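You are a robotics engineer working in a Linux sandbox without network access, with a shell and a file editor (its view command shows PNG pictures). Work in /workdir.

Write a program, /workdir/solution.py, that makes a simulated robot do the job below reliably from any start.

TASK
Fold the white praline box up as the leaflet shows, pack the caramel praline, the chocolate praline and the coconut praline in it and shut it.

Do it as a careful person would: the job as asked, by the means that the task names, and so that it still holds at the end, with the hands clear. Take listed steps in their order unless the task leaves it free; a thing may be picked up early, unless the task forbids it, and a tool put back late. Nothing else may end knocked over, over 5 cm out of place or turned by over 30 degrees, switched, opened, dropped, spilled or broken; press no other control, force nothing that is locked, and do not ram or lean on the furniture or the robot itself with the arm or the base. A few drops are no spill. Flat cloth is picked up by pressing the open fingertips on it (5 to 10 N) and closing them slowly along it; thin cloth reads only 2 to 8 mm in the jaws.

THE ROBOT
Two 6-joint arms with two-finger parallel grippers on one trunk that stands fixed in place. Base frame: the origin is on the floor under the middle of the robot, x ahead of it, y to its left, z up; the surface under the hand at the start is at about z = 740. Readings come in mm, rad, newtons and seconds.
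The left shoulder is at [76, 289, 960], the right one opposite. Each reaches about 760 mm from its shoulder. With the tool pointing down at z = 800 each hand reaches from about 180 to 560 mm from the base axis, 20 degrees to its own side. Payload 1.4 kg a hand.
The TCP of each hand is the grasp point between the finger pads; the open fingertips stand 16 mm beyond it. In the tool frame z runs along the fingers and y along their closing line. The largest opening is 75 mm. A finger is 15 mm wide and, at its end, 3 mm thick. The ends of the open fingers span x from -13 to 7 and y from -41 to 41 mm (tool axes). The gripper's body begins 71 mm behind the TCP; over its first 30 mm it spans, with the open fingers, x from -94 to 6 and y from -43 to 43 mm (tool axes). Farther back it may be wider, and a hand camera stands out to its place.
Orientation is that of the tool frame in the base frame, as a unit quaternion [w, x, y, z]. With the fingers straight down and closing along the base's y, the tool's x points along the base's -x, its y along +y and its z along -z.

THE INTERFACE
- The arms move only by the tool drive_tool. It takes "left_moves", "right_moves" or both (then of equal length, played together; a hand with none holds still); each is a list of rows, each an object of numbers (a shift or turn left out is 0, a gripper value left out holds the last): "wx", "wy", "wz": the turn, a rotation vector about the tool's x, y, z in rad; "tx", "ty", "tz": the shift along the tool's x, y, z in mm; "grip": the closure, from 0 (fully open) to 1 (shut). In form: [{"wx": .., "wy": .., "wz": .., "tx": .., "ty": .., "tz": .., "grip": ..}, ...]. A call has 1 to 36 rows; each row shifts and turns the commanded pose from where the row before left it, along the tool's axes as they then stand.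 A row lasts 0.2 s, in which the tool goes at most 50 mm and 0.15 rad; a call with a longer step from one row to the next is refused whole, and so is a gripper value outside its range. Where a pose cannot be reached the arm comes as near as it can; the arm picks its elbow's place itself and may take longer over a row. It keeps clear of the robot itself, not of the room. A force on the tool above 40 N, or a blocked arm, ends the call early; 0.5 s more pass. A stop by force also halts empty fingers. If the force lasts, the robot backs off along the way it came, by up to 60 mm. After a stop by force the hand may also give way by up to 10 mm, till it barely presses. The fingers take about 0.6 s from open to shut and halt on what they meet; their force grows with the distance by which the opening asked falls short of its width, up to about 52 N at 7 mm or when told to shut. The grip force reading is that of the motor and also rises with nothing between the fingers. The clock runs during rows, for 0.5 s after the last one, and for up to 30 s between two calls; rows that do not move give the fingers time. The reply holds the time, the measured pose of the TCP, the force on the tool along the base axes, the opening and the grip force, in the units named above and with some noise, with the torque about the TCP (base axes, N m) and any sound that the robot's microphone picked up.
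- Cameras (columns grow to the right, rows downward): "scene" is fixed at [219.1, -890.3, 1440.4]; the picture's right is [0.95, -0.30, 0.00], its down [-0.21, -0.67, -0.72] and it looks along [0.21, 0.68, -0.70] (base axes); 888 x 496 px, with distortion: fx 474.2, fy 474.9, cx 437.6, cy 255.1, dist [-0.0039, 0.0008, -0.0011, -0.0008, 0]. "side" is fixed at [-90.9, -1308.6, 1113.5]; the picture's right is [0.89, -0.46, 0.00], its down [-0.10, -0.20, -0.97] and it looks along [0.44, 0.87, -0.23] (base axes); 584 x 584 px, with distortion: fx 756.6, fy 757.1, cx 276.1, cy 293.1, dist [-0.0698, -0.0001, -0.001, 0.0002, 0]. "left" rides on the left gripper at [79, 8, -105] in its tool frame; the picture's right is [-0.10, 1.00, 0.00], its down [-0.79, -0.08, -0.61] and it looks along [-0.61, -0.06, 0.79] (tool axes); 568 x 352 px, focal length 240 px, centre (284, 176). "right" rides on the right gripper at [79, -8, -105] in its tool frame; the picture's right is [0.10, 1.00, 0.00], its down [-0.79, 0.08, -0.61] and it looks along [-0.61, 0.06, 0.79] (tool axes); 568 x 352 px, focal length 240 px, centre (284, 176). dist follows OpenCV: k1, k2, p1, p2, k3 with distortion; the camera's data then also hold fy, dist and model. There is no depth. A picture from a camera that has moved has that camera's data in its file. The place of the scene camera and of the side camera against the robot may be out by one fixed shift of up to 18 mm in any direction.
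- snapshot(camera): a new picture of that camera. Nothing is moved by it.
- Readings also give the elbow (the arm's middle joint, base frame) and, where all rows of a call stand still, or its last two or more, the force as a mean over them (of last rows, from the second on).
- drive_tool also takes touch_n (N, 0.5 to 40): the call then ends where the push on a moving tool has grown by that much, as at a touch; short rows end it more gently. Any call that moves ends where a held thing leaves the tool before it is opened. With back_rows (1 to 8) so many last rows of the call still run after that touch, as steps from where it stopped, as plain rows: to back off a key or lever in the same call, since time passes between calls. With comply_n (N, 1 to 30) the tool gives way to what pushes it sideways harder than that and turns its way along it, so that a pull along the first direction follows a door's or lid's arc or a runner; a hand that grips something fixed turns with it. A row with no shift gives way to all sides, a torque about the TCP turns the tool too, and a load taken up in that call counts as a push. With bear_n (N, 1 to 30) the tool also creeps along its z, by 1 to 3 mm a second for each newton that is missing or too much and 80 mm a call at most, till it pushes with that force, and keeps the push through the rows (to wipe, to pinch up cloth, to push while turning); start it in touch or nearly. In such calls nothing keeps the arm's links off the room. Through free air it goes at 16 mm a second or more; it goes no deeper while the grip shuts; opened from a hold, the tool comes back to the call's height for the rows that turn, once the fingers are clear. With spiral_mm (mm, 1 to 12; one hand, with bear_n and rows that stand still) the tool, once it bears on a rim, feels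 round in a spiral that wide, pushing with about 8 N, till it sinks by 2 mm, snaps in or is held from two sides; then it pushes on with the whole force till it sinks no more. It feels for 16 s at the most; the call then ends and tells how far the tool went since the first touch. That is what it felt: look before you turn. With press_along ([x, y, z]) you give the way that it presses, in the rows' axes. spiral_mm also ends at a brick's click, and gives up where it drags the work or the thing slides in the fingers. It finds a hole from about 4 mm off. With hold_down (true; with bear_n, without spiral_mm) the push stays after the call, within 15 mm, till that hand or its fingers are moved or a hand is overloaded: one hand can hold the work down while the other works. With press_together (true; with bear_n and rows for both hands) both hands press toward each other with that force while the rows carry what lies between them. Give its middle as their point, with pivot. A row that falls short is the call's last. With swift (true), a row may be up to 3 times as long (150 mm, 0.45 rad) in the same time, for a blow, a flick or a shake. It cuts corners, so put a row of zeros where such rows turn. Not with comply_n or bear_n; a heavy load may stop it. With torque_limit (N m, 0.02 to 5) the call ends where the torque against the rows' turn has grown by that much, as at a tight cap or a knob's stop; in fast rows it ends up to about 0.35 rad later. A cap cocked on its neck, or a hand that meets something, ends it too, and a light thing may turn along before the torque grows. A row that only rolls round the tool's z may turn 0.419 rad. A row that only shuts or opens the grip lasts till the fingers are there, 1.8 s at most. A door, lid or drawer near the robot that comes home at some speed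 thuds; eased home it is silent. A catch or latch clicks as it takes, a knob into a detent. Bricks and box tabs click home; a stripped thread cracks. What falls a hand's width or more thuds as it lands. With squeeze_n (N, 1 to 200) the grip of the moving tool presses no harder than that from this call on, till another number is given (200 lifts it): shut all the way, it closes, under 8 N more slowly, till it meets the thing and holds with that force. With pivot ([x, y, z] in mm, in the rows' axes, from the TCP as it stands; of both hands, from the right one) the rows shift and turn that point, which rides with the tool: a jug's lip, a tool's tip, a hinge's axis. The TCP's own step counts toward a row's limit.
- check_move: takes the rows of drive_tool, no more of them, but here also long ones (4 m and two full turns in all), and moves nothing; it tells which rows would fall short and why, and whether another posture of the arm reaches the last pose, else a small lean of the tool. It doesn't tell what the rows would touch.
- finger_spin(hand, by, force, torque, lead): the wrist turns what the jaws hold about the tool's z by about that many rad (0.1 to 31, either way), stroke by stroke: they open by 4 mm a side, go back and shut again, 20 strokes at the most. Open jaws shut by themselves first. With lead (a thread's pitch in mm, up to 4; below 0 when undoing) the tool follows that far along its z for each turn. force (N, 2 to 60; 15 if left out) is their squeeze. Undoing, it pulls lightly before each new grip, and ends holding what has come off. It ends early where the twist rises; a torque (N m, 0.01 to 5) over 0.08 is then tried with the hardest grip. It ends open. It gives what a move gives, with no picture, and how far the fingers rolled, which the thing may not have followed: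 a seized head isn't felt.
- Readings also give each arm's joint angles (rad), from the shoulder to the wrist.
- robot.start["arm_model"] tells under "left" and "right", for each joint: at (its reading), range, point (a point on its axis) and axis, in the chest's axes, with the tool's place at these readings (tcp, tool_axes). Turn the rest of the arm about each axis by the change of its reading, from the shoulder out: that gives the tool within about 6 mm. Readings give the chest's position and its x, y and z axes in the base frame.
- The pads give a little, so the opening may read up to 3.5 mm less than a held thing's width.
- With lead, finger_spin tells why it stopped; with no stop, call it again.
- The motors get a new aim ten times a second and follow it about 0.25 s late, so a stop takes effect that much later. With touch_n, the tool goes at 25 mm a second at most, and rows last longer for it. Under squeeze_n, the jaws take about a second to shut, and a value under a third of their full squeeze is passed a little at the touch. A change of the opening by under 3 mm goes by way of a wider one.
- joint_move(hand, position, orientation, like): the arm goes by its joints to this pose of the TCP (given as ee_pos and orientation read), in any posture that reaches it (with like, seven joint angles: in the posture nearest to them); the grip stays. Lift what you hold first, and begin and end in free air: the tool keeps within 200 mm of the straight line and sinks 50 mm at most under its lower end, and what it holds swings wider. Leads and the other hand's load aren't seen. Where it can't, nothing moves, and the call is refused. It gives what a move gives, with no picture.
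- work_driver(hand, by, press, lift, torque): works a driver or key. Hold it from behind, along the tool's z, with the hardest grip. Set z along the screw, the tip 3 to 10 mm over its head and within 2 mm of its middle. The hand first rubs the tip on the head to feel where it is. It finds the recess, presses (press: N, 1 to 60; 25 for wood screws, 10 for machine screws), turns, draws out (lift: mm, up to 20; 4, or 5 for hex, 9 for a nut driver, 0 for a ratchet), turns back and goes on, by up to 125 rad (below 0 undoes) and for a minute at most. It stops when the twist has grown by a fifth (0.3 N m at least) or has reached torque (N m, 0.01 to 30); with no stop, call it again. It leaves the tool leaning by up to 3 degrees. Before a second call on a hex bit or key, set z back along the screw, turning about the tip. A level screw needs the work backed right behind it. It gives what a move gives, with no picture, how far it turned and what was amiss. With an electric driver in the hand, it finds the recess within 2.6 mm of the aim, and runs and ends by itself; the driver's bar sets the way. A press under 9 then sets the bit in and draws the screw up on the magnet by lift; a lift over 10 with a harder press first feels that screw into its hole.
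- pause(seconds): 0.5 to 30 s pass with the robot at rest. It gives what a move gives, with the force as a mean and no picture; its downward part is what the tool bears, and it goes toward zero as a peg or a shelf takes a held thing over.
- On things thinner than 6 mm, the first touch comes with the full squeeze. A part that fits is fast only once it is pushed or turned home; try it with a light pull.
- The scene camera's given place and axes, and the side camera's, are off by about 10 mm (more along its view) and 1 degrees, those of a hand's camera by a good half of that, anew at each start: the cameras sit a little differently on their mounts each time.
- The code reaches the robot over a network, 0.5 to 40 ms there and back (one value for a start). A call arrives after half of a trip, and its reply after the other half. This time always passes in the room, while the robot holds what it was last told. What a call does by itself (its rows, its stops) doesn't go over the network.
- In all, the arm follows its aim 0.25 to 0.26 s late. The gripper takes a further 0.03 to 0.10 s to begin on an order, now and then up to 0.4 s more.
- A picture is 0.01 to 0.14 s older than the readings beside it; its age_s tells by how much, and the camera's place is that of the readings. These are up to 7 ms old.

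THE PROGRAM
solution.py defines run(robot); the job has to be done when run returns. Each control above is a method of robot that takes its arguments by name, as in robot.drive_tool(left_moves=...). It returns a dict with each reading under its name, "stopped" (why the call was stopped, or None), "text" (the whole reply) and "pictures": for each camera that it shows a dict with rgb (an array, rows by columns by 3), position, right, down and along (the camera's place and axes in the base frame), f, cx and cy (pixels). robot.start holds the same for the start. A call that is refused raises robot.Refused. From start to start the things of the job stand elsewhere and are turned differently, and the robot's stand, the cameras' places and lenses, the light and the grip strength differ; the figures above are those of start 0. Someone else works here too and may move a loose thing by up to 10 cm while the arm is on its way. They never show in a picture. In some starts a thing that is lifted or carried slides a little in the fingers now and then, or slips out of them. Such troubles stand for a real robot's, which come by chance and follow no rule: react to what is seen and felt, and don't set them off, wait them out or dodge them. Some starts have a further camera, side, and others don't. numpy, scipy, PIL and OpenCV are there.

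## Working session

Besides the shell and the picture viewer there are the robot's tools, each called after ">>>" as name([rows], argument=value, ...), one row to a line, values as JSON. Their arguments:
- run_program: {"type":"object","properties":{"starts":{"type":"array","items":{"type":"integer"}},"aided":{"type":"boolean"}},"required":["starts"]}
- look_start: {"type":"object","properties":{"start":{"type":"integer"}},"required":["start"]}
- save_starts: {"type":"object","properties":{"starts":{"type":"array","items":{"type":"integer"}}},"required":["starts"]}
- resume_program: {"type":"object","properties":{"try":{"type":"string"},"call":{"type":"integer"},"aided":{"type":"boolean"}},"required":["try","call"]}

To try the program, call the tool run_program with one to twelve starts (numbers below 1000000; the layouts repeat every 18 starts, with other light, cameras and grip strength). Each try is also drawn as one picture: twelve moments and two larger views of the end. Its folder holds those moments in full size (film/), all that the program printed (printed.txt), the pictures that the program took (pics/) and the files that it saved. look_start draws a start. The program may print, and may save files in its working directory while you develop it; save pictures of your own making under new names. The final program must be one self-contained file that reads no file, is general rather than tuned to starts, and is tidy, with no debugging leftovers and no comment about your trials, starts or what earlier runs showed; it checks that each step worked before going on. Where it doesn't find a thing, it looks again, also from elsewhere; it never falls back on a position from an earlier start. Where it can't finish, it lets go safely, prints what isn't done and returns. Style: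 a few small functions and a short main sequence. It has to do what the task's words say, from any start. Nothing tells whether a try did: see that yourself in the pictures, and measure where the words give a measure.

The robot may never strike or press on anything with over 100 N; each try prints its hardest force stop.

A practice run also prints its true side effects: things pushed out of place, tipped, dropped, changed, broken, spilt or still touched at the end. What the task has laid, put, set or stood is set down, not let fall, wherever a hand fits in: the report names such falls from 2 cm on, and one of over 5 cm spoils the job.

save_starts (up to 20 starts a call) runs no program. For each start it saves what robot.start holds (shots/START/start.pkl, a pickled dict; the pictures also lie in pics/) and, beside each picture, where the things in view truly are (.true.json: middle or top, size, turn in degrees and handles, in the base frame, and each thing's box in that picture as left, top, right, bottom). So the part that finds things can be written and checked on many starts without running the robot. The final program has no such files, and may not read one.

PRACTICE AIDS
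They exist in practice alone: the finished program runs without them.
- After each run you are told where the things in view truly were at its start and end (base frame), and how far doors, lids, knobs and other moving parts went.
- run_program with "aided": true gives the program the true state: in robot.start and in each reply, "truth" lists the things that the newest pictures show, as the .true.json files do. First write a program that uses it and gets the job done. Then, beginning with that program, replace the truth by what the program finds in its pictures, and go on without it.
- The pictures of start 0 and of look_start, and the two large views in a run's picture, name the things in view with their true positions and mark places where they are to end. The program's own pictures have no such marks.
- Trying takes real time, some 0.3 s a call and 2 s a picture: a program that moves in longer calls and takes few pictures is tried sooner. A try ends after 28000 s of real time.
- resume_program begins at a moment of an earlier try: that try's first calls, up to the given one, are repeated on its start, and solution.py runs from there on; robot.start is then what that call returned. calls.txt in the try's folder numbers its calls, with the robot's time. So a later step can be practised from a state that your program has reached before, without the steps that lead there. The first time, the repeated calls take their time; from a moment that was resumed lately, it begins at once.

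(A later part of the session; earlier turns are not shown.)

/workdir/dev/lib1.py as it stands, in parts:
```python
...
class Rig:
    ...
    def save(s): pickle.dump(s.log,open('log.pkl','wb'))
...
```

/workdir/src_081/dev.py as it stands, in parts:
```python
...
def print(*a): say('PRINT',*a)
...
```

```bash
cd /workdir/src; cat p2_box.py p3_see.py
```

```text
# ---------------------------------------------------------------- the box

# The flat blank in the box's frame: x toward the front wall, y toward the near side.
Panel = namedtuple("Panel", "parent hinge heading width outline")
CARD = 3.0


def whole(half):
    return half + [(x, -y) for x, y in half[::-1]]


def side_panels(side, sign):
    """The side, its ears and the lid's wing on one half of the blank."""
    panels = {
        "side": ("base", (0, 96.5), 90, 49.8, [(100, 96.5), (100, 146.3), (-96.7, 146.3), (-96.7, 96.5)]),
        "front ear": (side + " side", (100, 96.5), 0, 60,
                      [(100, 99.5), (160.4, 99.5), (160.4, 134), (141, 144.4), (100, 144.4)]),
        "back ear": (side + " side", (-96.7, 96.5), 180, 57,
                     [(-96.7, 144.4), (-133.4, 144.4), (-153.3, 134.4), (-153.3, 99.5), (-96.7, 99.5)]),
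        "wing": ("lid", (-255, 91.8), 90, 42, [(-155, 91.8), (-160.5, 103.5), (-171, 115), (-184.5, 125),
                                               (-200.6, 133.8), (-319.3, 133.8), (-334.8, 91.8)])}
    return {f"{side} {name}": Panel(parent, (x, sign * y), sign * heading, width, (np.array(outline) * [1, sign])[::sign])
            for name, (parent, (x, y), heading, width, outline) in panels.items()}


PANELS = {
    "base": Panel(None, (0, 0), 0, 0, whole([(-100, -96.5), (103.2, -96.5)])),
    "front wall": Panel("base", (103.2, 0), 0, 50.2, whole([(103.2, -98), (153.4, -98)])),
    "wall top": Panel("front wall", (153.4, 0), 0, 6.6, whole([(153.4, -93.5), (160, -93.3)])),
    "inner wall": Panel("wall top", (160, 0), 0, 47, whole(
        [(160, -93.3), (207, -90), (207, -70), (209.5, -68), (209.5, -37), (207, -35)])),
    "back wall": Panel("base", (-100, 0), 180, 50, whole([(-150, -97.5), (-100, -97.5)])),
    "lid": Panel("back wall", (-150, 0), 180, 192.5, whole([(-342.5, -91.8), (-150, -91.8)])),
    "tuck flap": Panel("lid", (-342.5, 0), 180, 41, whole([(-383.4, -75.7), (-342.5, -87)])),
    **side_panels("near", 1), **side_panels("far", -1)}
CREASES = {name: pose([*panel.hinge, CARD / 2], turn(z=panel.heading)) for name, panel in PANELS.items() if panel.parent}
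LIMITS = {name: (-42, 115) if name.endswith(" ear") else (0, 102 if "wing" in name else 97) for name in CREASES}
BOUNDS = {name: ConvexHull(panel.outline).equations for name, panel in PANELS.items()}


def rim_points():
    """Points along the panels' outlines and the slots: their panel, place, direction and kind of edge."""
    lines = [("base", np.array([x, y - half, CARD / 2]), np.array([x, y + half, CARD / 2]), "slot")
             for x, half in ((94.2, 18.5), (98.7, -18.5)) for y in (-53, 53)]
    for name, panel in PANELS.items():
        corners = np.c_[panel.outline, np.full(len(panel.outline), CARD / 2)]
        creases = [inv(crease) for other, crease in CREASES.items() if name in (other, PANELS[other].parent)]
        lines += [(name, a, b, "cut" if all(abs(carry(crease, (a + b) / 2)[0]) > 1 for crease in creases) else "crease")
                  for a, b in zip(corners, np.roll(corners, -1, 0))]
    lines += [(name, b, a, "behind cut") for name, a, b, _ in lines if name.endswith(" ear") and abs(a + b)[1] > 270]
    rim = [(name, point, unit(b - a), kind) for name, a, b, kind in lines
           for point in np.linspace(a + 3 * unit(b - a), b - 3 * unit(b - a), round(norm(b - a) / 4 - 1))]
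    return [np.array(column) for column in zip(*rim)]


RIM_PANEL, RIM_PLACE, RIM_WAY, RIM_KIND = rim_points()
RIM_INDEX = np.array([list(PANELS).index(name) for name in RIM_PANEL])
SLOT, CUT, BEHIND_CUT = (RIM_KIND == kind for kind in ("slot", "cut", "behind cut"))
WHOLE_RIM, FRONT_EARS = np.ones(len(RIM_INDEX), bool), np.char.endswith(RIM_PANEL, "front ear")


def hanging_from(names):
    """Marks the rim points that move with these creases."""
    moved = set(names)
    for name, panel in PANELS.items():
        if panel.parent in moved:
            moved.add(name)
    return np.isin(RIM_PANEL, list(moved))


class Box(dict):
    """Where the box lies (x, y, heading) and the angle of each crease."""

    def frames(self):
        """For each panel, the pose that takes the flat blank's coordinates to the room."""
        frames = {"base": pose([self["x"], self["y"], TABLE + self.get("lift", 0)], turn(z=self["heading"]))}
        for name, crease in CREASES.items():
            frames[name] = frames[PANELS[name].parent] @ crease @ pose(axes=turn(y=-self[name])) @ inv(crease)
        return frames

    def frame(self, name="base"):
        return self.frames()[name]

    def hinge(self, name):
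        """A crease in the room: x across it and outward, z up from the panel that carries it."""
        return self.frame(PANELS[name].parent) @ CREASES[name]

    def rim(self, eye):
        """The rim points as an eye sees them, the rim's direction, and the way across it from white to dark."""
        frames = np.array(list(self.frames().values()))[RIM_INDEX]
        points = np.einsum("nij,nj->ni", frames[:, :3, :3], RIM_PLACE) + frames[:, :3, 3]
        ways, normals = np.einsum("nij,nj->ni", frames[:, :3, :3], RIM_WAY), frames[:, :3, 2]
        faces = np.sign(dot(normals, eye - points)) * np.where(BEHIND_CUT, -CARD / 2, CARD / 2)
        return points + faces[:, None] * normals, ways, np.cross(ways, normals)

    def depth(self, eye, points):
        """How far from the eye the rays to these points meet the card."""
        rays, nearest = unit(points - eye), np.full(len(points), np.inf)
        for name, frame in self.frames().items():
            origin, local = carry(inv(frame), eye), rays @ frame[:3, :3]
            far = (CARD / 2 - origin[2]) / (local[:, 2] + 1e-12)
            inside = (np.c_[origin[:2] + far[:, None] * local[:, :2], np.ones(len(far))] @ BOUNDS[name].T).max(1) < 1
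            nearest = np.where(inside & (far > 0), np.minimum(far, nearest), nearest)
        return nearest


# ---------------------------------------------------------------- seeing

PLACE = ["x", "y", "heading"]
WORK_X, WORK_Y = 400, -200      # where the right hand reaches all round the box
BOTH_HANDS_Y = -130             # where the left hand reaches into it too
PLAN = np.stack(np.meshgrid(np.arange(0, 900, 4.0), np.arange(-900, 600, 4.0), [TABLE], indexing="ij"), -1)[:, :, 0]
FINGER_ENDS = np.array([[5.6, -38.8, -2], [5.6, 38.8, -2]])
RING = np.array([[cos(angle), sin(angle), 0] for angle in range(0, 360, 15)])
FLAWS = np.array([5, 5, 7, 0.6, 0.6, 0.6,  1.5, 2, 2, 4, 2, 3,  25, 8, 8, 0.4, 1, 0.3])     # likely sizes

Edges = namedtuple("Edges", "index pixels normals")


def sample(image, pixels):
    pixels = np.clip(pixels, -9, 9999).astype(np.float32)
    return cv2.remap(image, pixels[..., 0], pixels[..., 1], cv2.INTER_LINEAR)


def stuff(colours):
    """Which colours are of card, of wood and of the dark robot."""
    red, brown = colours[..., 0], colours[..., 2] < 0.7 * colours[..., 0]
    dark = (red < 0.2) | (~brown & (red < 0.36))
    return ~brown & ~dark, brown & ~dark, dark


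class View:
    """A hand camera's picture, balanced so that card is white."""

    def __init__(self, picture, joints, camera):
        rgb, self.joints, self.camera = picture["rgb"], joints, camera
        self.image = np.float32(rgb / np.median(rgb[rgb[..., 2] >= np.percentile(rgb[..., 2], 88)], 0))
        self.wood = cv2.erode(np.float32(stuff(self.image)[1]), np.ones((9, 9)))
        self.focal, self.centre = picture["f"], np.array([picture["cx"], picture["cy"]]) - 0.5

    def pixels(self, points):
        local = carry(inv(self.camera), points)
        return self.centre + self.focal * local[..., :2] / np.maximum(local[..., 2:], 1)

    def colours(self, points):
        return sample(self.image, self.pixels(points))

    def expected(self, box, among):
        """The box's edges that should show: its outline, its slots, and cut edges that face the camera."""
        eye, index = self.camera[:3, 3], np.flatnonzero(among & ~(FRONT_EARS & (box["wall top"] > 80)))
        points, ways, outs = (column[index] for column in box.rim(eye))
        across = unit(np.cross(ways, points - eye))
        across *= np.sign(dot(across, outs))[:, None]
        pixels = self.pixels(points)
        normals = unit(self.pixels(points + ways) - pixels)[:, ::-1] * [1, -1]
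        normals *= np.sign(dot(normals, self.pixels(points + across) - pixels))[:, None]
        behind, facing = BEHIND_CUT[index], dot(outs, unit(eye - points))
        outline = np.isinf(box.depth(eye, points + np.where(behind, -4, 4)[:, None] * across))
        shown = np.where(behind, ~outline & (facing < -0.6), outline | SLOT[index] | CUT[index] & (facing > 0.4))
        shown &= (box.depth(eye, points) > norm(points - eye, axis=1) - 4) & (behind | (dot(across, outs) > 0.06))
        shown &= (abs(pixels - self.centre) < self.centre - 6).all(1)
        return Edges(index[shown], pixels[shown], normals[shown])

    def match(self, box, among, reach):
        """The edges found within reach pixels of the expected ones, how far off, and how many were sought."""
        index, pixels, normals = self.expected(box, among)
        steps = np.arange(-reach - 5, reach + 5.1, 0.5)
        colours = sample(self.image, np.vstack([pixels[:, None] + steps[:, None] * normals[:, None],
                                                np.zeros((1, len(steps), 2))]))[:-1]
        (card, _, dark), blue = stuff(colours), colours[..., 2]
        drop, hidden = -np.gradient(blue, axis=1), np.roll(dark, -10, 1) & np.roll(dark, -7, 1)
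        real = np.roll(card, 4, 1) & (~hidden | (reach < 6)) & (np.roll(blue, -3, 1) < 0.82 * np.roll(blue, 3, 1))
        real &= (drop >= np.roll(drop, 1, 1)) & (drop >= np.roll(drop, -1, 1)) & (abs(steps) <= reach)
        near = (real * drop / (1 + 2 * (steps / reach) ** 2)).argmax(1)[:, None] + np.arange(-2, 3)
        weights = np.maximum(np.take_along_axis(drop, near, 1), 1e-4) ** 2
        off, found = dot(weights, steps[near]) / weights.sum(1), real.any(1)
        sought = found | ~(hidden | np.roll(dark, 4, 1))[:, len(steps) // 2]
        return Edges(index[found], (pixels + off[:, None] * normals)[found], normals[found]), off[found], sought.sum()

    def support(self, box, among, reach=2.5):
        """How many rim points the picture bears out, less a charge for those it does not and those on bare table."""
        _, off, sought = self.match(box, among, reach)
        astray = sample(self.wood, self.pixels(box.rim(self.camera[:3, 3])[0][None]))[0, among].sum()
        return np.sum(1 / (1 + (off / (0.6 * reach)) ** 2)) - 0.35 * sought - astray

    def misfit(self, points, edges):
        return dot(self.pixels(points[edges.index]) - edges.pixels, edges.normals)

    def fit(self, box, keys, among, reaches):
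        """The box with these of its values fitted to the picture's edges. Angles only change a little."""
        def errors(change):
            points = Box(box, **dict(zip(keys, before + change))).rim(self.camera[:3, 3])[0]
            return np.r_[self.misfit(points, edges), np.repeat(change / 100, 100)]

        first = np.array([box[key] for key in keys])
        leeway = np.array([200 if key in PLACE else 4 if key == "lift" else 8 for key in keys])
        limits = np.clip([first - leeway, first + leeway], *np.transpose([LIMITS.get(key, (-9999, 9999)) for key in keys]))
        for reach in reaches:
            edges, before = self.match(box, among, reach)[0], np.clip([box[key] for key in keys], *limits)
            change = least_squares(errors, 0 * before, bounds=limits - before + [[-0.5], [0.5]],
                                   loss="cauchy", f_scale=reach / 4, ftol=1e-3, x_scale=reach).x
            box = Box(box, **dict(zip(keys, np.clip(before + change, *limits))))
        return box

    def guesses(self, box, distance, swing):
        """The box itself, then the places within a distance and a swing of it where its silhouette fits best."""
        yield box
        card, wood, _ = np.float32(stuff(self.colours(PLAN)))
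        shape = np.float32(np.isfinite(box.depth(self.camera[:3, 3], PLAN.reshape(-1, 3)))).reshape(card.shape)
        middle, angles, scores = (np.array([box["y"], box["x"]]) - PLAN[0, 0, 1::-1]) / 4, np.arange(-swing, swing + 1, 3.0), []
        for angle in angles:
            move = cv2.getRotationMatrix2D(tuple(middle), angle, 1)
            move[:, 2] += 110 - middle
            inside = cv2.warpAffine(shape, move, (221, 221))
            around = cv2.dilate(inside, np.ones((13, 13))) - inside
            scores.append(sum(cv2.filter2D(image, -1, weights, borderType=cv2.BORDER_CONSTANT)
                              for image, weights in ((card, 0.3 * inside - 0.5 * around), (wood, around - inside))))
        scores = np.where(norm(PLAN[..., :2] - [box["x"], box["y"]], axis=2) < distance, scores, -np.inf)
        for _ in range(12):
            turned, *spot = np.unravel_index(scores.argmax(), scores.shape)
            x, y, _ = PLAN[tuple(spot)]
            yield Box(box, x=x, y=y, heading=box["heading"] + angles[turned])
            scores[max(turned - 4, 0):turned + 5, norm(PLAN[..., :2] - [x, y], axis=2) < 50] = -np.inf

    def share(self, box, among):
        """The share of the expected edges that the picture shows."""
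        _, off, sought = self.match(box, among, 2)
        return len(off) / max(sought, 60)

    def track(self, box, names):
        """The box as it lies now, with the named creases measured anew, or None."""
        steady, places = ~hanging_from(names), []
        for guess in self.guesses(box, 150, 30):
            places.append(self.fit(guess, PLACE, steady, (18, 12, 8, 4, 3)))
            if self.share(places[-1], steady) > 0.7:
                break
        place = max(places, key=lambda place: self.support(place, steady))
        places = [place] if lies_at(place, box, 3) or self.share(place, steady) > 0.85 else [place, box]
        fit = max((fit for place in places for fit in self.foldings(place, names)), key=lambda fit: self.support(fit, WHOLE_RIM))
        if self.share(fit, WHOLE_RIM) > 0.6 and len(self.match(fit, ~steady, 2)[1]) >= 4 * len(names):
            return Box(box, **{key: fit[key] for key in (*PLACE, *names)})

    def foldings(self, box, names):
        """The box with those angles of the named creases that are likeliest in the picture, each fitted as a whole."""
        moving, step = hanging_from(names), 3 * len(names)
        loose = PLACE + ["lift"] + [name for name in CREASES if name in names or abs(box[name]) > 5]
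        ranges = [range(*LIMITS[name], step) for name in names]
        scanned = sorted((Box(box, lift=0, **dict(zip(names, angles))) for angles in product(*ranges)),
                         key=lambda box: -self.support(box, moving, step + 2))
        for _ in range(2 + len(names) if names else 1):
            yield self.fit(self.fit(scanned[0], names, moving, (step + 3,)) if names else scanned[0], loose, WHOLE_RIM, (6, 3, 2))
            scanned = [box for box in scanned if any(abs(box[name] - scanned[0][name]) > 15 for name in names)]

    def blank_edges(self, blank):
        """Finds the flat blank from a camera whose place is in doubt: where it seems to lie and its edges, or None."""
        def errors(change):
            self.camera = before @ pose(change[:3], turn(*change[3:] / 5))
            return np.r_[self.misfit(points, edges), change * reach / 100]

        given = self.camera
        for guess in list(self.guesses(blank, 320, 60))[1:6]:
            points = guess.rim(given[:3, 3])[0]
            for reach in (30, 20, 14, 10, 6, 3, 2):
                before, edges = self.camera, self.match(guess, WHOLE_RIM, reach)[0]
                errors(least_squares(errors, np.zeros(6), loss="cauchy", f_scale=reach / 5).x)
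            share, self.camera = self.share(guess, WHOLE_RIM), given
            if share > 0.75 and len(edges.index) > 150:
                return guess, edges

    def roundness(self, centres):
        """How much of a praline's rim shows round each of these points."""
        sight, best = (centres - self.camera[:3, 3])[:, None], 0
        rim = centres[:, None] + 5 * np.tanh(-4 * dot(RING, sight) / sight[..., 2])[..., None] * UP
        logs = cv2.GaussianBlur(np.log(self.image + 0.1), None, 1)
        for radius in (24.5, 27.5):
            pixels = self.pixels(rim + radius * RING)
            u, v = np.moveaxis(unit(self.pixels(rim + radius * RING + np.roll(RING, 6, 0)) - pixels)[..., None], -2, 0)
            right, down = (sample(cv2.Sobel(logs, -1, *way) / 8, pixels) for way in ((1, 0), (0, 1)))
            across, along = norm(right * v - down * u, axis=-1), norm(right * u + down * v, axis=-1)
            best = np.maximum(best, (across - 1.5 * along) / (across + 0.02))
        return best.mean(1)

    def almonds(self, centres):
        """How much darker three almonds are than the praline's top between them."""
        shade = np.log(self.colours(centres[:, None] + 14 * RING + 9 * UP)[..., 1] + 0.1).reshape(-1, 3, 8)
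        middle = np.log(self.colours(centres[:, None] + 3 * RING[::8] + 9 * UP)[..., 1] + 0.1).min(1, keepdims=True)
        return np.clip((np.minimum(np.roll(shade.min(1), 4, 1), middle) - shade.max(1)).max(1), 0, 0.35)

    def pralines(self):
        """The middles of the pralines in view, by name."""
        centres, found = PLAN[40:, 120:].reshape(-1, 3)[::2] + 17 * UP, {}
        scores = self.roundness(centres) + self.almonds(centres)
        for _ in range(8):
            near = centres[scores.argmax()] + np.mgrid[-5:6, -5:6, :1].reshape(3, -1).T
            fine = self.roundness(near) + self.almonds(near)
            centre = near[fine > fine.max() - 0.08].mean(0)
            scores[norm(centres - centre, axis=1) < 45] = 0
            red, _, blue = np.median(self.colours(centre + 9 * UP + RING * [[[4]], [[20]]]), (0, 1))
            name = "chocolate" if self.almonds(near).max() < 0.18 else "coconut" if blue > 0.68 * red else "caramel"
            on_wood = stuff(self.colours(centre - 8 * UP + 39 * RING[None]))[1].mean() > 0.75
            if fine.max() > 0.76:
                found.setdefault(name, centre - 9 * UP * on_wood)
        return found


def finger_ends(views):
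    """The pixels of the open fingertips, which stay dark in every view."""
    brightest = cv2.resize(np.max([view.image[100:205, :, 0] for view in views], 0), None, fx=4, fy=4)
    dark, ends = brightest < np.percentile(brightest[:, 640:1640], [3, 60]).mean(), []
    columns, middle = np.flatnonzero(dark[-40:].all(0)), dark.shape[1] // 2
    for inner in (columns[columns < middle].max(initial=99), columns[columns > middle].min(initial=2000)):
        labels = cv2.connectedComponents(np.uint8(dark[:, inner - 64:inner + 64]))[1]
        ends.append((np.argwhere(labels == labels[-1, 64])[:200].mean(0)[::-1] + [inner - 64, 400]) / 4 - 0.375)
    return np.array(ends)


class SeeingArm(Arm):
    """An arm and its camera. Views of the flat blank show how both differ from their given model."""

    def __init__(self, robot, name):
        super().__init__(robot, name)
        picture = robot.start["pictures"][name]
        axes = rotation(rotvec(np.transpose([picture[axis] for axis in ("right", "down", "along")])))
        self.given_mount = self.mount = inv(self.command) @ pose(picture["position"], axes)
        self.flaws = np.zeros(18)

    def view(self):
        self.wait(0.5)
        joints = self.joints() - self.slack
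        return View(self.robot.snapshot(camera=self.name)["pictures"][self.name], joints, self.true_pose(joints) @ self.mount)

    def stand(self, x, y, height, facing=0, tilt=(0, 0)):
        ahead = np.degrees(np.arctan2(y - self.points[0, 1], x - self.points[0, 0]))
        facing = np.clip(facing, ahead - 110, ahead + 110)
        return self.leaning(pose([x, y, TABLE + height], turn(*tilt) @ turn(z=facing + 180) @ DOWN))

    def view_from(self, *stand):
        self.travel(self.stand(*stand), 75)
        return self.view()

    def view_over(self, camera, facing):
        return self.view_from(camera[0] + 79 * cos(facing), camera[1] + 79 * sin(facing), min(camera[2] - TABLE - 121, 295), facing)

    def park(self):
        self.travel(self.stand(330, 330 if self.name == "left" else -450, 200))

    def assume(self, flaws):
        """Takes on these errors of the camera's mount, of the joints' readings and of the arm's base."""
        self.flaws, shoulder = flaws, pose(self.points[0])
        mount, offsets, base = (flaws * FLAWS).reshape(3, 6)
        self.mount, self.offsets = self.given_mount @ pose(mount[:3], turn(*mount[3:])), np.radians(offsets)
        self.base = shoulder @ pose(base[:3], turn(*base[3:])) @ inv(shoulder)

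    def adjust(self, blank, keys, views, sightings):
        """Fits the arm's flaws and these values of the blank to the seen edges and fingertips."""
        def errors(values):
            self.assume(values[:18])
            blank.update(zip(keys, before + values[18:] * 200))
            for view in views:
                view.camera = self.true_pose(view.joints) @ self.mount
            tips = views[0].pixels(carry(views[0].camera @ inv(self.mount), FINGER_ENDS))
            return np.concatenate([view.misfit(blank.rim(view.camera[:3, 3])[0], edges) for view, edges in sightings]
                                  + [np.repeat(tips - ends, 100), np.repeat(values / 3, 100)])

        ends, before = finger_ends(views), np.array([blank[key] for key in keys])
        errors(least_squares(errors, np.r_[self.flaws, 0 * before], loss="soft_l1", max_nfev=12, ftol=1e-3).x)

    def calibrate(self, blank, known, views):
        """Gives the blank's place if all views agree on it and the flaws are likely ones, or else None."""
        found = [(view, *sighting) for view in views[:4] if (sighting := view.blank_edges(blank))]
        if not found:
            return None
        blank, keys = (Box(blank), [name for name in CREASES if blank[name] > 5]) if known else (found[0][1], PLACE)
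        self.adjust(blank, keys, views, [(view, edges) for view, _, edges in found])
        for reach in (16, 8, 4):
            self.adjust(blank, keys, views, [(view, view.match(blank, WHOLE_RIM, reach)[0]) for view in views])
        matches = [view.match(blank, WHOLE_RIM, 3) for view in views]
        if norm(self.flaws) < 8 and all(len(off) > 0.7 * sought - 15 for _, off, sought in matches):
            return blank
        self.assume(np.zeros(18))


# x, y, height, the way the camera faces and the hand's tilt; the left hand's x and y count from the box
RIGHT_STANDS = [(330, -230, 270, 0), (370, -20, 230, 90), (380, -340, 280, 90), (380, -200, 250, -90),
                (470, -350, 110, -90, (0, -30)), (310, -150, 120, -90), (380, -450, 130, 0, (-15, -20)),
                (380, -60, 130, 0, (20, 0)), (470, -260, 120, 90), (320, -300, 120, 90, (0, 25))]
LEFT_STANDS = [(-20, 190, 230, -90), (-60, 170, 220, 0), (-20, 260, 200, -45), (0, 180, 110, -90, (-25, 0)),
               (-70, 170, 110, 0, (0, -15)), (-40, 180, 130, 35, (0, -15)), (-50, 400, 220, 0, (-10, 0))]
PRALINE_STANDS = [(390, 190, 260, 0), (290, 190, 240, 0), (490, 190, 220, 0, (0, -18)), (450, 60, 230, 70), (420, 330, 230, -70)]
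ASIDE = [(0, 0, 0), (-15, 15, 20), (15, -15, 40), (0, 0, 70), (-20, -20, -30), (20, 20, 60)]


def viewpoint(box, names, aside):
    """Where the camera sees the box and the named creases well, and which way it faces there."""
    name = names[-1] if names else "front wall"
    low = box[name] < 55
    out = sin(PANELS[name].heading) * (150 if low else -80 if "wing" in name else -20)
    *place, facing = next(point for kind, point in {
        "side": (30, out, 330, 0), "wing": (-165, out, 330, -180), "front ear": (40, 0, 330, 0), "back ear": (-40, 0, 330, -180),
        "inner wall": (185, 115, 330, -90) if low else (40, 0, 330, 0), "front wall": (40, 115, 330, -90),
        "tuck flap": (-400, 115, 330, -90), "lid": (-110, 170, 400, -90)}.items() if kind in name)
    return carry(box.frame(), np.add(place, aside)), box["heading"] + facing


def lies_at(box, goal, within):
    return np.hypot(box["x"] - goal["x"], box["y"] - goal["y"]) < within and abs(box["heading"] - goal["heading"]) < within / 3.5


class Cell:
    """The two arms and what they have seen of the table, the box and the pralines."""

    def __init__(self, robot):
        self.left, self.right = SeeingArm(robot, "left"), SeeingArm(robot, "right")
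        self.left.other, self.right.other = self.right, self.left
        self.box, self.edge, self.room, self.work_x, self.pralines = None, None, None, WORK_X, {}

    def calibrate(self, arm, stands):
        """Looks at the flat blank from all the stands; again, a little aside, if the views disagree."""
        for aside in (0, 20, -20):
            views = [arm.view_from(x, y + aside, *rest) for x, y, *rest in stands]
            unseen = Box(dict.fromkeys(CREASES, 0.0), x=WORK_X, y=WORK_Y, heading=90)
            if blank := arm.calibrate(self.box or unseen, bool(self.box), views):
                self.box = blank
                return views
        raise Failed(f"the {arm.name} camera does not find the flat blank")

    def survey(self):
        """Finds the blank, the table's near edge, and for each spot the room to the next other thing."""
        self.left.park()
        colours = np.array([view.colours(PLAN) for view in self.calibrate(self.right, RIGHT_STANDS)[:4]])
        colours = np.ma.median(np.ma.array(colours, mask=np.stack([stuff(colours)[2]] * 3, -1)), 0)
        blank = np.isfinite(self.box.depth(1e5 * UP, PLAN.reshape(-1, 3))).reshape(PLAN.shape[:2])
        colours[cv2.dilate(np.uint8(blank), np.ones((7, 7))) > 0] = np.ma.masked
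        x, y = PLAN[:, 0, 0], PLAN[0, :, 1]
        grey = (colours[..., 2] > 0.66 * colours[..., 0])[:, abs(y - WORK_Y) < 550].mean(1).filled(0) > 0.5
        self.edge = x[grey & (x < self.box["x"])].max(initial=150)
        taken = np.float32((colours[..., 2].filled(0) > 0.55) & (x[:, None] > self.edge + 12))
        taken = (cv2.medianBlur(taken, 3) > 0) & (cv2.blur(taken, (25, 25)) > 0.1)
        self.room = 4 * cv2.distanceTransform(np.uint8(~taken), cv2.DIST_L2, 5)

    def clear_of_edge(self, distance, farthest=420):
        return max(min(self.edge + distance, farthest), self.work_x)

    def free_place(self, x, y, nearer=10, heading=90):
        """The box as close to (x, y) as the other things leave room; it may come so much nearer."""
        def cost(box):
            room = sample(self.room, (box.rim(1e5 * UP)[0][None, :, 1::-1] - PLAN[0, 0, 1::-1]) / 4).min()
            return np.hypot(box["x"] - x, box["y"] - y) + 8 * max(28 - room, 0)

        return min((Box(self.box, x=x + dx, y=other, heading=heading)
                    for dx in range(-nearer, 6, 5) for other in range(WORK_Y - 60, y + 41, 5)), key=cost)

    def look(self, arm, *names):
        """Measures the box's place and the named creases anew. A surprise counts once a second view bears it out."""
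        if arm.aim[2, 3] < TABLE + 70:
            arm.withdraw(85)
        beliefs = [self.box]
        for aside in ASIDE:
            if box := arm.view_over(*viewpoint(beliefs[-1], names, aside)).track(beliefs[-1], names):
                if any(lies_at(box, other, 30) and all(abs(box[name] - other[name]) < 14 for name in names) for other in beliefs):
                    self.box.update(box)
                    return self.box
                beliefs.append(box)
        raise Failed(f"the {' and '.join(names) or 'box'} cannot be made out")

    def find(self, name):
        """The middle of a praline: looks where it was last seen, then over the left of the table and into the box."""
        last = [(self.pralines[name][0] - 20, self.pralines[name][1], 170)] if name in self.pralines else []
        for x, y, *rest in last + PRALINE_STANDS + [(self.box["x"] - 25, self.box["y"] + 40, 230)]:
            seen = self.left.view_from(min(x, 520), y, *rest).pralines()
            self.pralines.update(seen)
            if name in seen:
                return seen[name]
        raise Failed(f"the {name} praline is not to be seen")
```

```bash
cd /workdir; ls; ls start0/pics; ls shots | head -30; ls runs | tail -8; ls runs/082_start5/pics | head -20; cat shots/0/pics/000_scene.true.json | head -60
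```

```text
dev
pics
runs
shots
solution.py
src
src_068
src_072
src_073
src_077
src_079
src_081
src_aided
start0
view
000_left.json
000_left.png
000_right.json
000_right.png
000_scene.json
000_scene.png
000_side.json
000_side.png
0
1
10
11
12
13
14
15
16
17
2
3
4
5
6
7
8
9
081_start13
081_start14
081_start15
081_start16
082_start17
082_start20
082_start30
082_start5
000_left.json
000_left.png
000_right.json
000_right.png
000_scene.json
000_scene.png
000_side.json
000_side.png
004_right.json
004_right.png
008_right.json
008_right.png
011_right.json
011_right.png
015_right.json
015_right.png
018_right.json
018_right.png
021_right.json
021_right.png
{"time_s": 0.0, "things": [{"name": "white praline box", "centre": [493.0, -252.0, 741.0], "size": [193.0, 203.0, 3.0], "yaw": 154.0, "tilt": 0, "foot_top_z": [740.0, 743.0], "box": [418, 232, 522, 313]}, {"name": "caramel praline", "centre": [463.0, 53.0, 758.0], "size": [54.0, 52.0, 17.0], "yaw": -160.0, "tilt": 0, "foot_top_z": [750.0, 767.0], "box": [409, 176, 430, 192]}, {"name": "white praline box inside", "top": [493.0, -253.0, 743.0], "size": [166.0, 166.0], "yaw": 154.0}, {"name": "chocolate praline", "centre": [436.0, 128.0, 758.0], "size": [54.0, 52.0, 17.0], "yaw": -120.0, "tilt": 0, "foot_top_z": [750.0, 767.0], "box": [391, 162, 412, 177]}, {"name": "coconut praline", "centre": [408.0, 203.0, 758.0], "size": [54.0, 52.0, 17.0], "yaw": -80.0, "tilt": 0, "foot_top_z": [750.0, 767.0], "box": [375, 149, 395, 162]}, {"name": "praline board", "centre": [436.0, 128.0, 745.0], "size": [100.0, 240.0, 10.0], "yaw": 20.0, "tilt": 0, "foot_top_z": [740.0, 750.0], "box": [362, 145, 445, 203]}, {"name": "white praline box right front ear", "centre": [440.0, -84.0, 741.0], "handles": [[453.0, -66.0, 741.0]], "moves": "turns", "axis":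 [0.9, -0.44, 0.0], "pivot": [426.0, -110.0, 741.0], "now": -0.0, "shut_open": [90.0, 0.0], "box": [414, 215, 437, 233]}, {"name": "white praline box right side", "centre": [384.0, -199.0, 741.0], "moves": "turns", "axis": [0.44, 0.9, 0.0], "pivot": [407.0, -210.0, 741.0], "now": 0.0, "shut_open": [90.0, 0.0], "box": [393, 231, 434, 300]}, {"name": "white praline box right back ear", "centre": [329.0, -313.0, 741.0], "handles": [[324.0, -334.0, 741.0]], "moves": "turns", "axis": [-0.9, 0.44, 0.0], "pivot": [341.0, -287.0, 741.0], "now": 0.0, "shut_open": [90.0, 0.0], "box": [390, 296, 416, 324]}, {"name": "white praline box inner wall", "centre": [573.0, -87.0, 741.0], "handles": [[580.0, -72.0, 741.0]], "moves": "turns", "axis": [0.9, -0.44, 0.0], "pivot": [562.0, -109.0, 741.0], "now": 0.0, "shut_open": [90.0, 0.0], "box": [440, 204, 521, 225]}, {"name": "white praline box wall top", "centre": [561.0, -112.0, 741.0], "moves": "turns", "axis": [0.9, -0.44, 0.0], "pivot": [559.0, -115.0, 741.0], "now": -0.0, "shut_open": [90.0, 0.0], "box": [439, 216, 521, 226]}, {"name": "white praline box front wall", "centre": [549.0, -138.0, 741.0], "moves": "turns", "axis": [0.9, -0.44, 0.0], "pivot": [538.0, -160.0, 741.0], "now": -0.0, "shut_open": [90.0, 0.0], "box": [434, 218, 522, 241]}, {"name": "white praline box back wall", "centre": [438.0, -366.0, 741.0], "moves": "turns", "axis": [-0.9, 0.44, 0.0], "pivot": [449.0, -343.0, 741.0], "now": -0.0, "shut_open": [90.0, 0.0], "box": [413, 300, 518, 335]}, {"name": "white praline box right lid wing", "centre": [283.0, -430.0, 741.0], "handles": [[265.0, -434.0, 741.0]], "moves": "turns", "axis": [0.44, 0.9, 0.0], "pivot": [302.0, -435.0, 741.0], "now": 0.0, "shut_open": [90.0, 0.0], "box": [370, 324, 415, 414]}, {"name": "white praline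 box lid", "centre": [385.0, -475.0, 741.0], "moves": "turns", "axis": [-0.9, 0.44, 0.0], "pivot": [427.0, -388.0, 741.0], "now": 0.0, "shut_open": [90.0, 0.0], "box": [391, 322, 515, 436]}, {"name": "white praline box left side", "centre": [603.0, -305.0, 741.0], "moves": "turns", "axis": [-0.44, -0.9, 0.0], "pivot": [580.0, -294.0, 741.0], "now": 0.0, "shut_open": [90.0, 0.0], "box": [518, 242, 545, 315]}]}
```

View /workdir/start0/pics/000_scene.png

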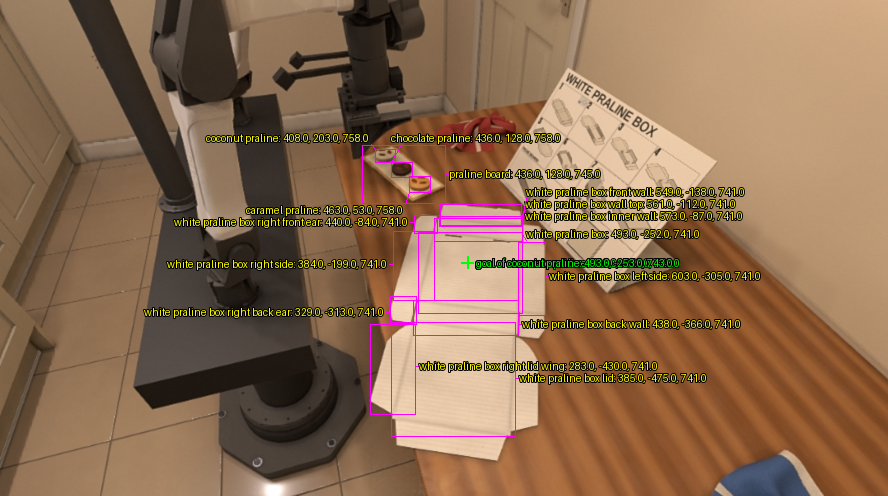

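```bash
cd /workdir; ls view pics dev | head -60; ls runs | head -8; grep -il leaflet -r shots/0/pics/*.json
```

```text
dev:
cal.pkl
cal1.py
cal2.py
cal3.py
cal4.py
cal5.py
calx.pkl
e.py
e0.py
e1.py
e_side.py
fake.py
last.sh
lib0.py
lib1.py
mk.py
mont.py
pics.py
reach.py
util.py
vis0.py

pics:

view:
a.png
s.png
scenes0.png
scenes1.png
scenes2.png
002_start1
003_start13
004_start13
005_start13
006_start13
007_start13
008_start13
009_start13
```

```bash
cd /workdir; python3 -c "
from PIL import Image
import glob
fs=[f for f in sorted(glob.glob('runs/002_start1/pics/*.png')) if 'right' in f or 'left' in f]
print(fs)
ims=[Image.open(f) for f in fs]
W=Image.new('RGB',(568*3,352*3))
for i,m in enumerate(ims[:9]): W.paste(m,((i%3)*568,(i//3)*352))
W.resize((1278,792)).save('view/a.png')
"
```

```text
['runs/002_start1/pics/000_left.png', 'runs/002_start1/pics/000_right.png', 'runs/002_start1/pics/004_right.png', 'runs/002_start1/pics/007_right.png', 'runs/002_start1/pics/010_right.png', 'runs/002_start1/pics/012_right.png', 'runs/002_start1/pics/016_left.png', 'runs/002_start1/pics/018_left.png', 'runs/002_start1/pics/021_left.png']
```

View /workdir/view/a.png

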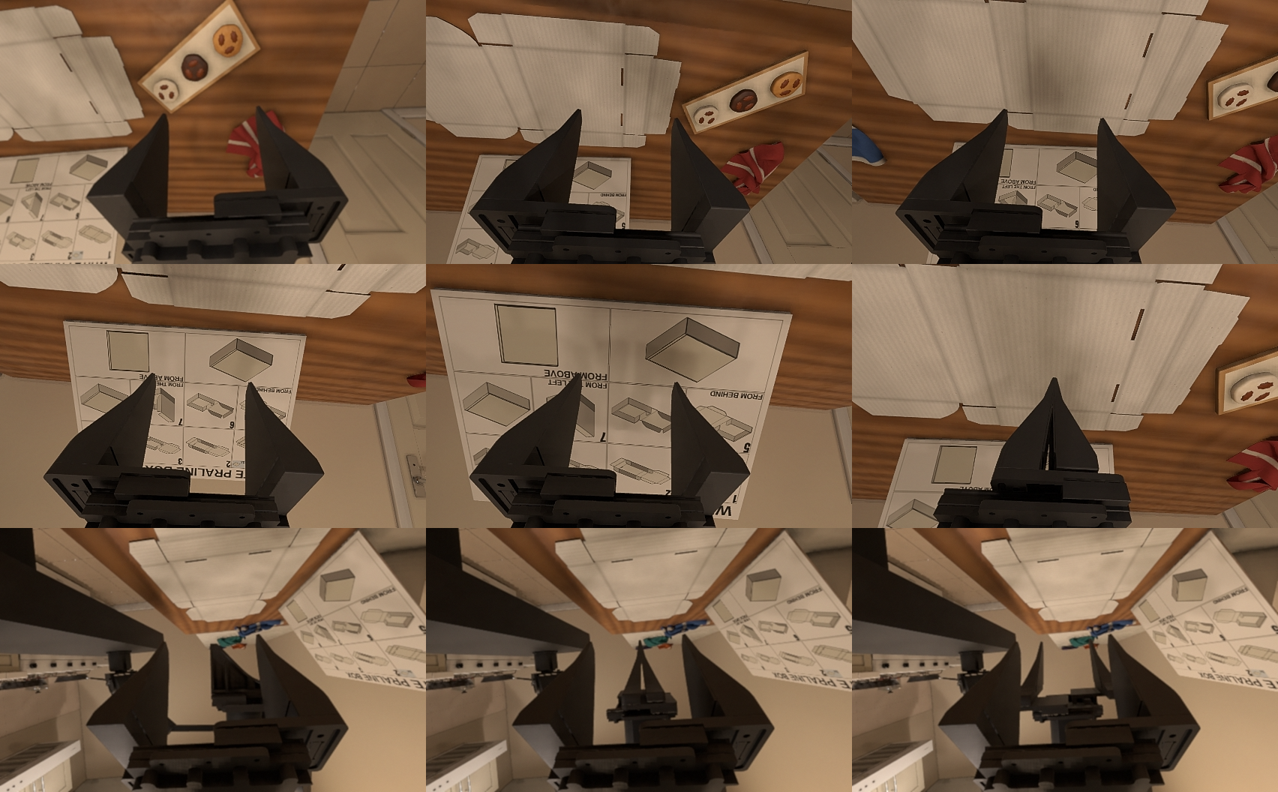

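```bash
cd /workdir; python3 -c "
from PIL import Image
import cv2,numpy as np
a=cv2.imread('shots/0/pics/000_scene.png')
src=np.float32([[569,67],[716,161],[610,289],[501,168]])
H=cv2.getPerspectiveTransform(src,np.float32([[0,0],[620,0],[620,620],[0,620]]))
A=cv2.warpPerspective(a,H,(620,620),flags=cv2.INTER_CUBIC)
b=cv2.imread('runs/002_start1/pics/012_right.png')[::-1,::-1]
B=cv2.resize(b[:,60:],None,fx=620/352,fy=620/352,interpolation=cv2.INTER_CUBIC)
cv2.imwrite('view/a.png',np.hstack([A,cv2.convertScaleAbs(B,alpha=1.5)]))
"
```

```text
(no output)
```

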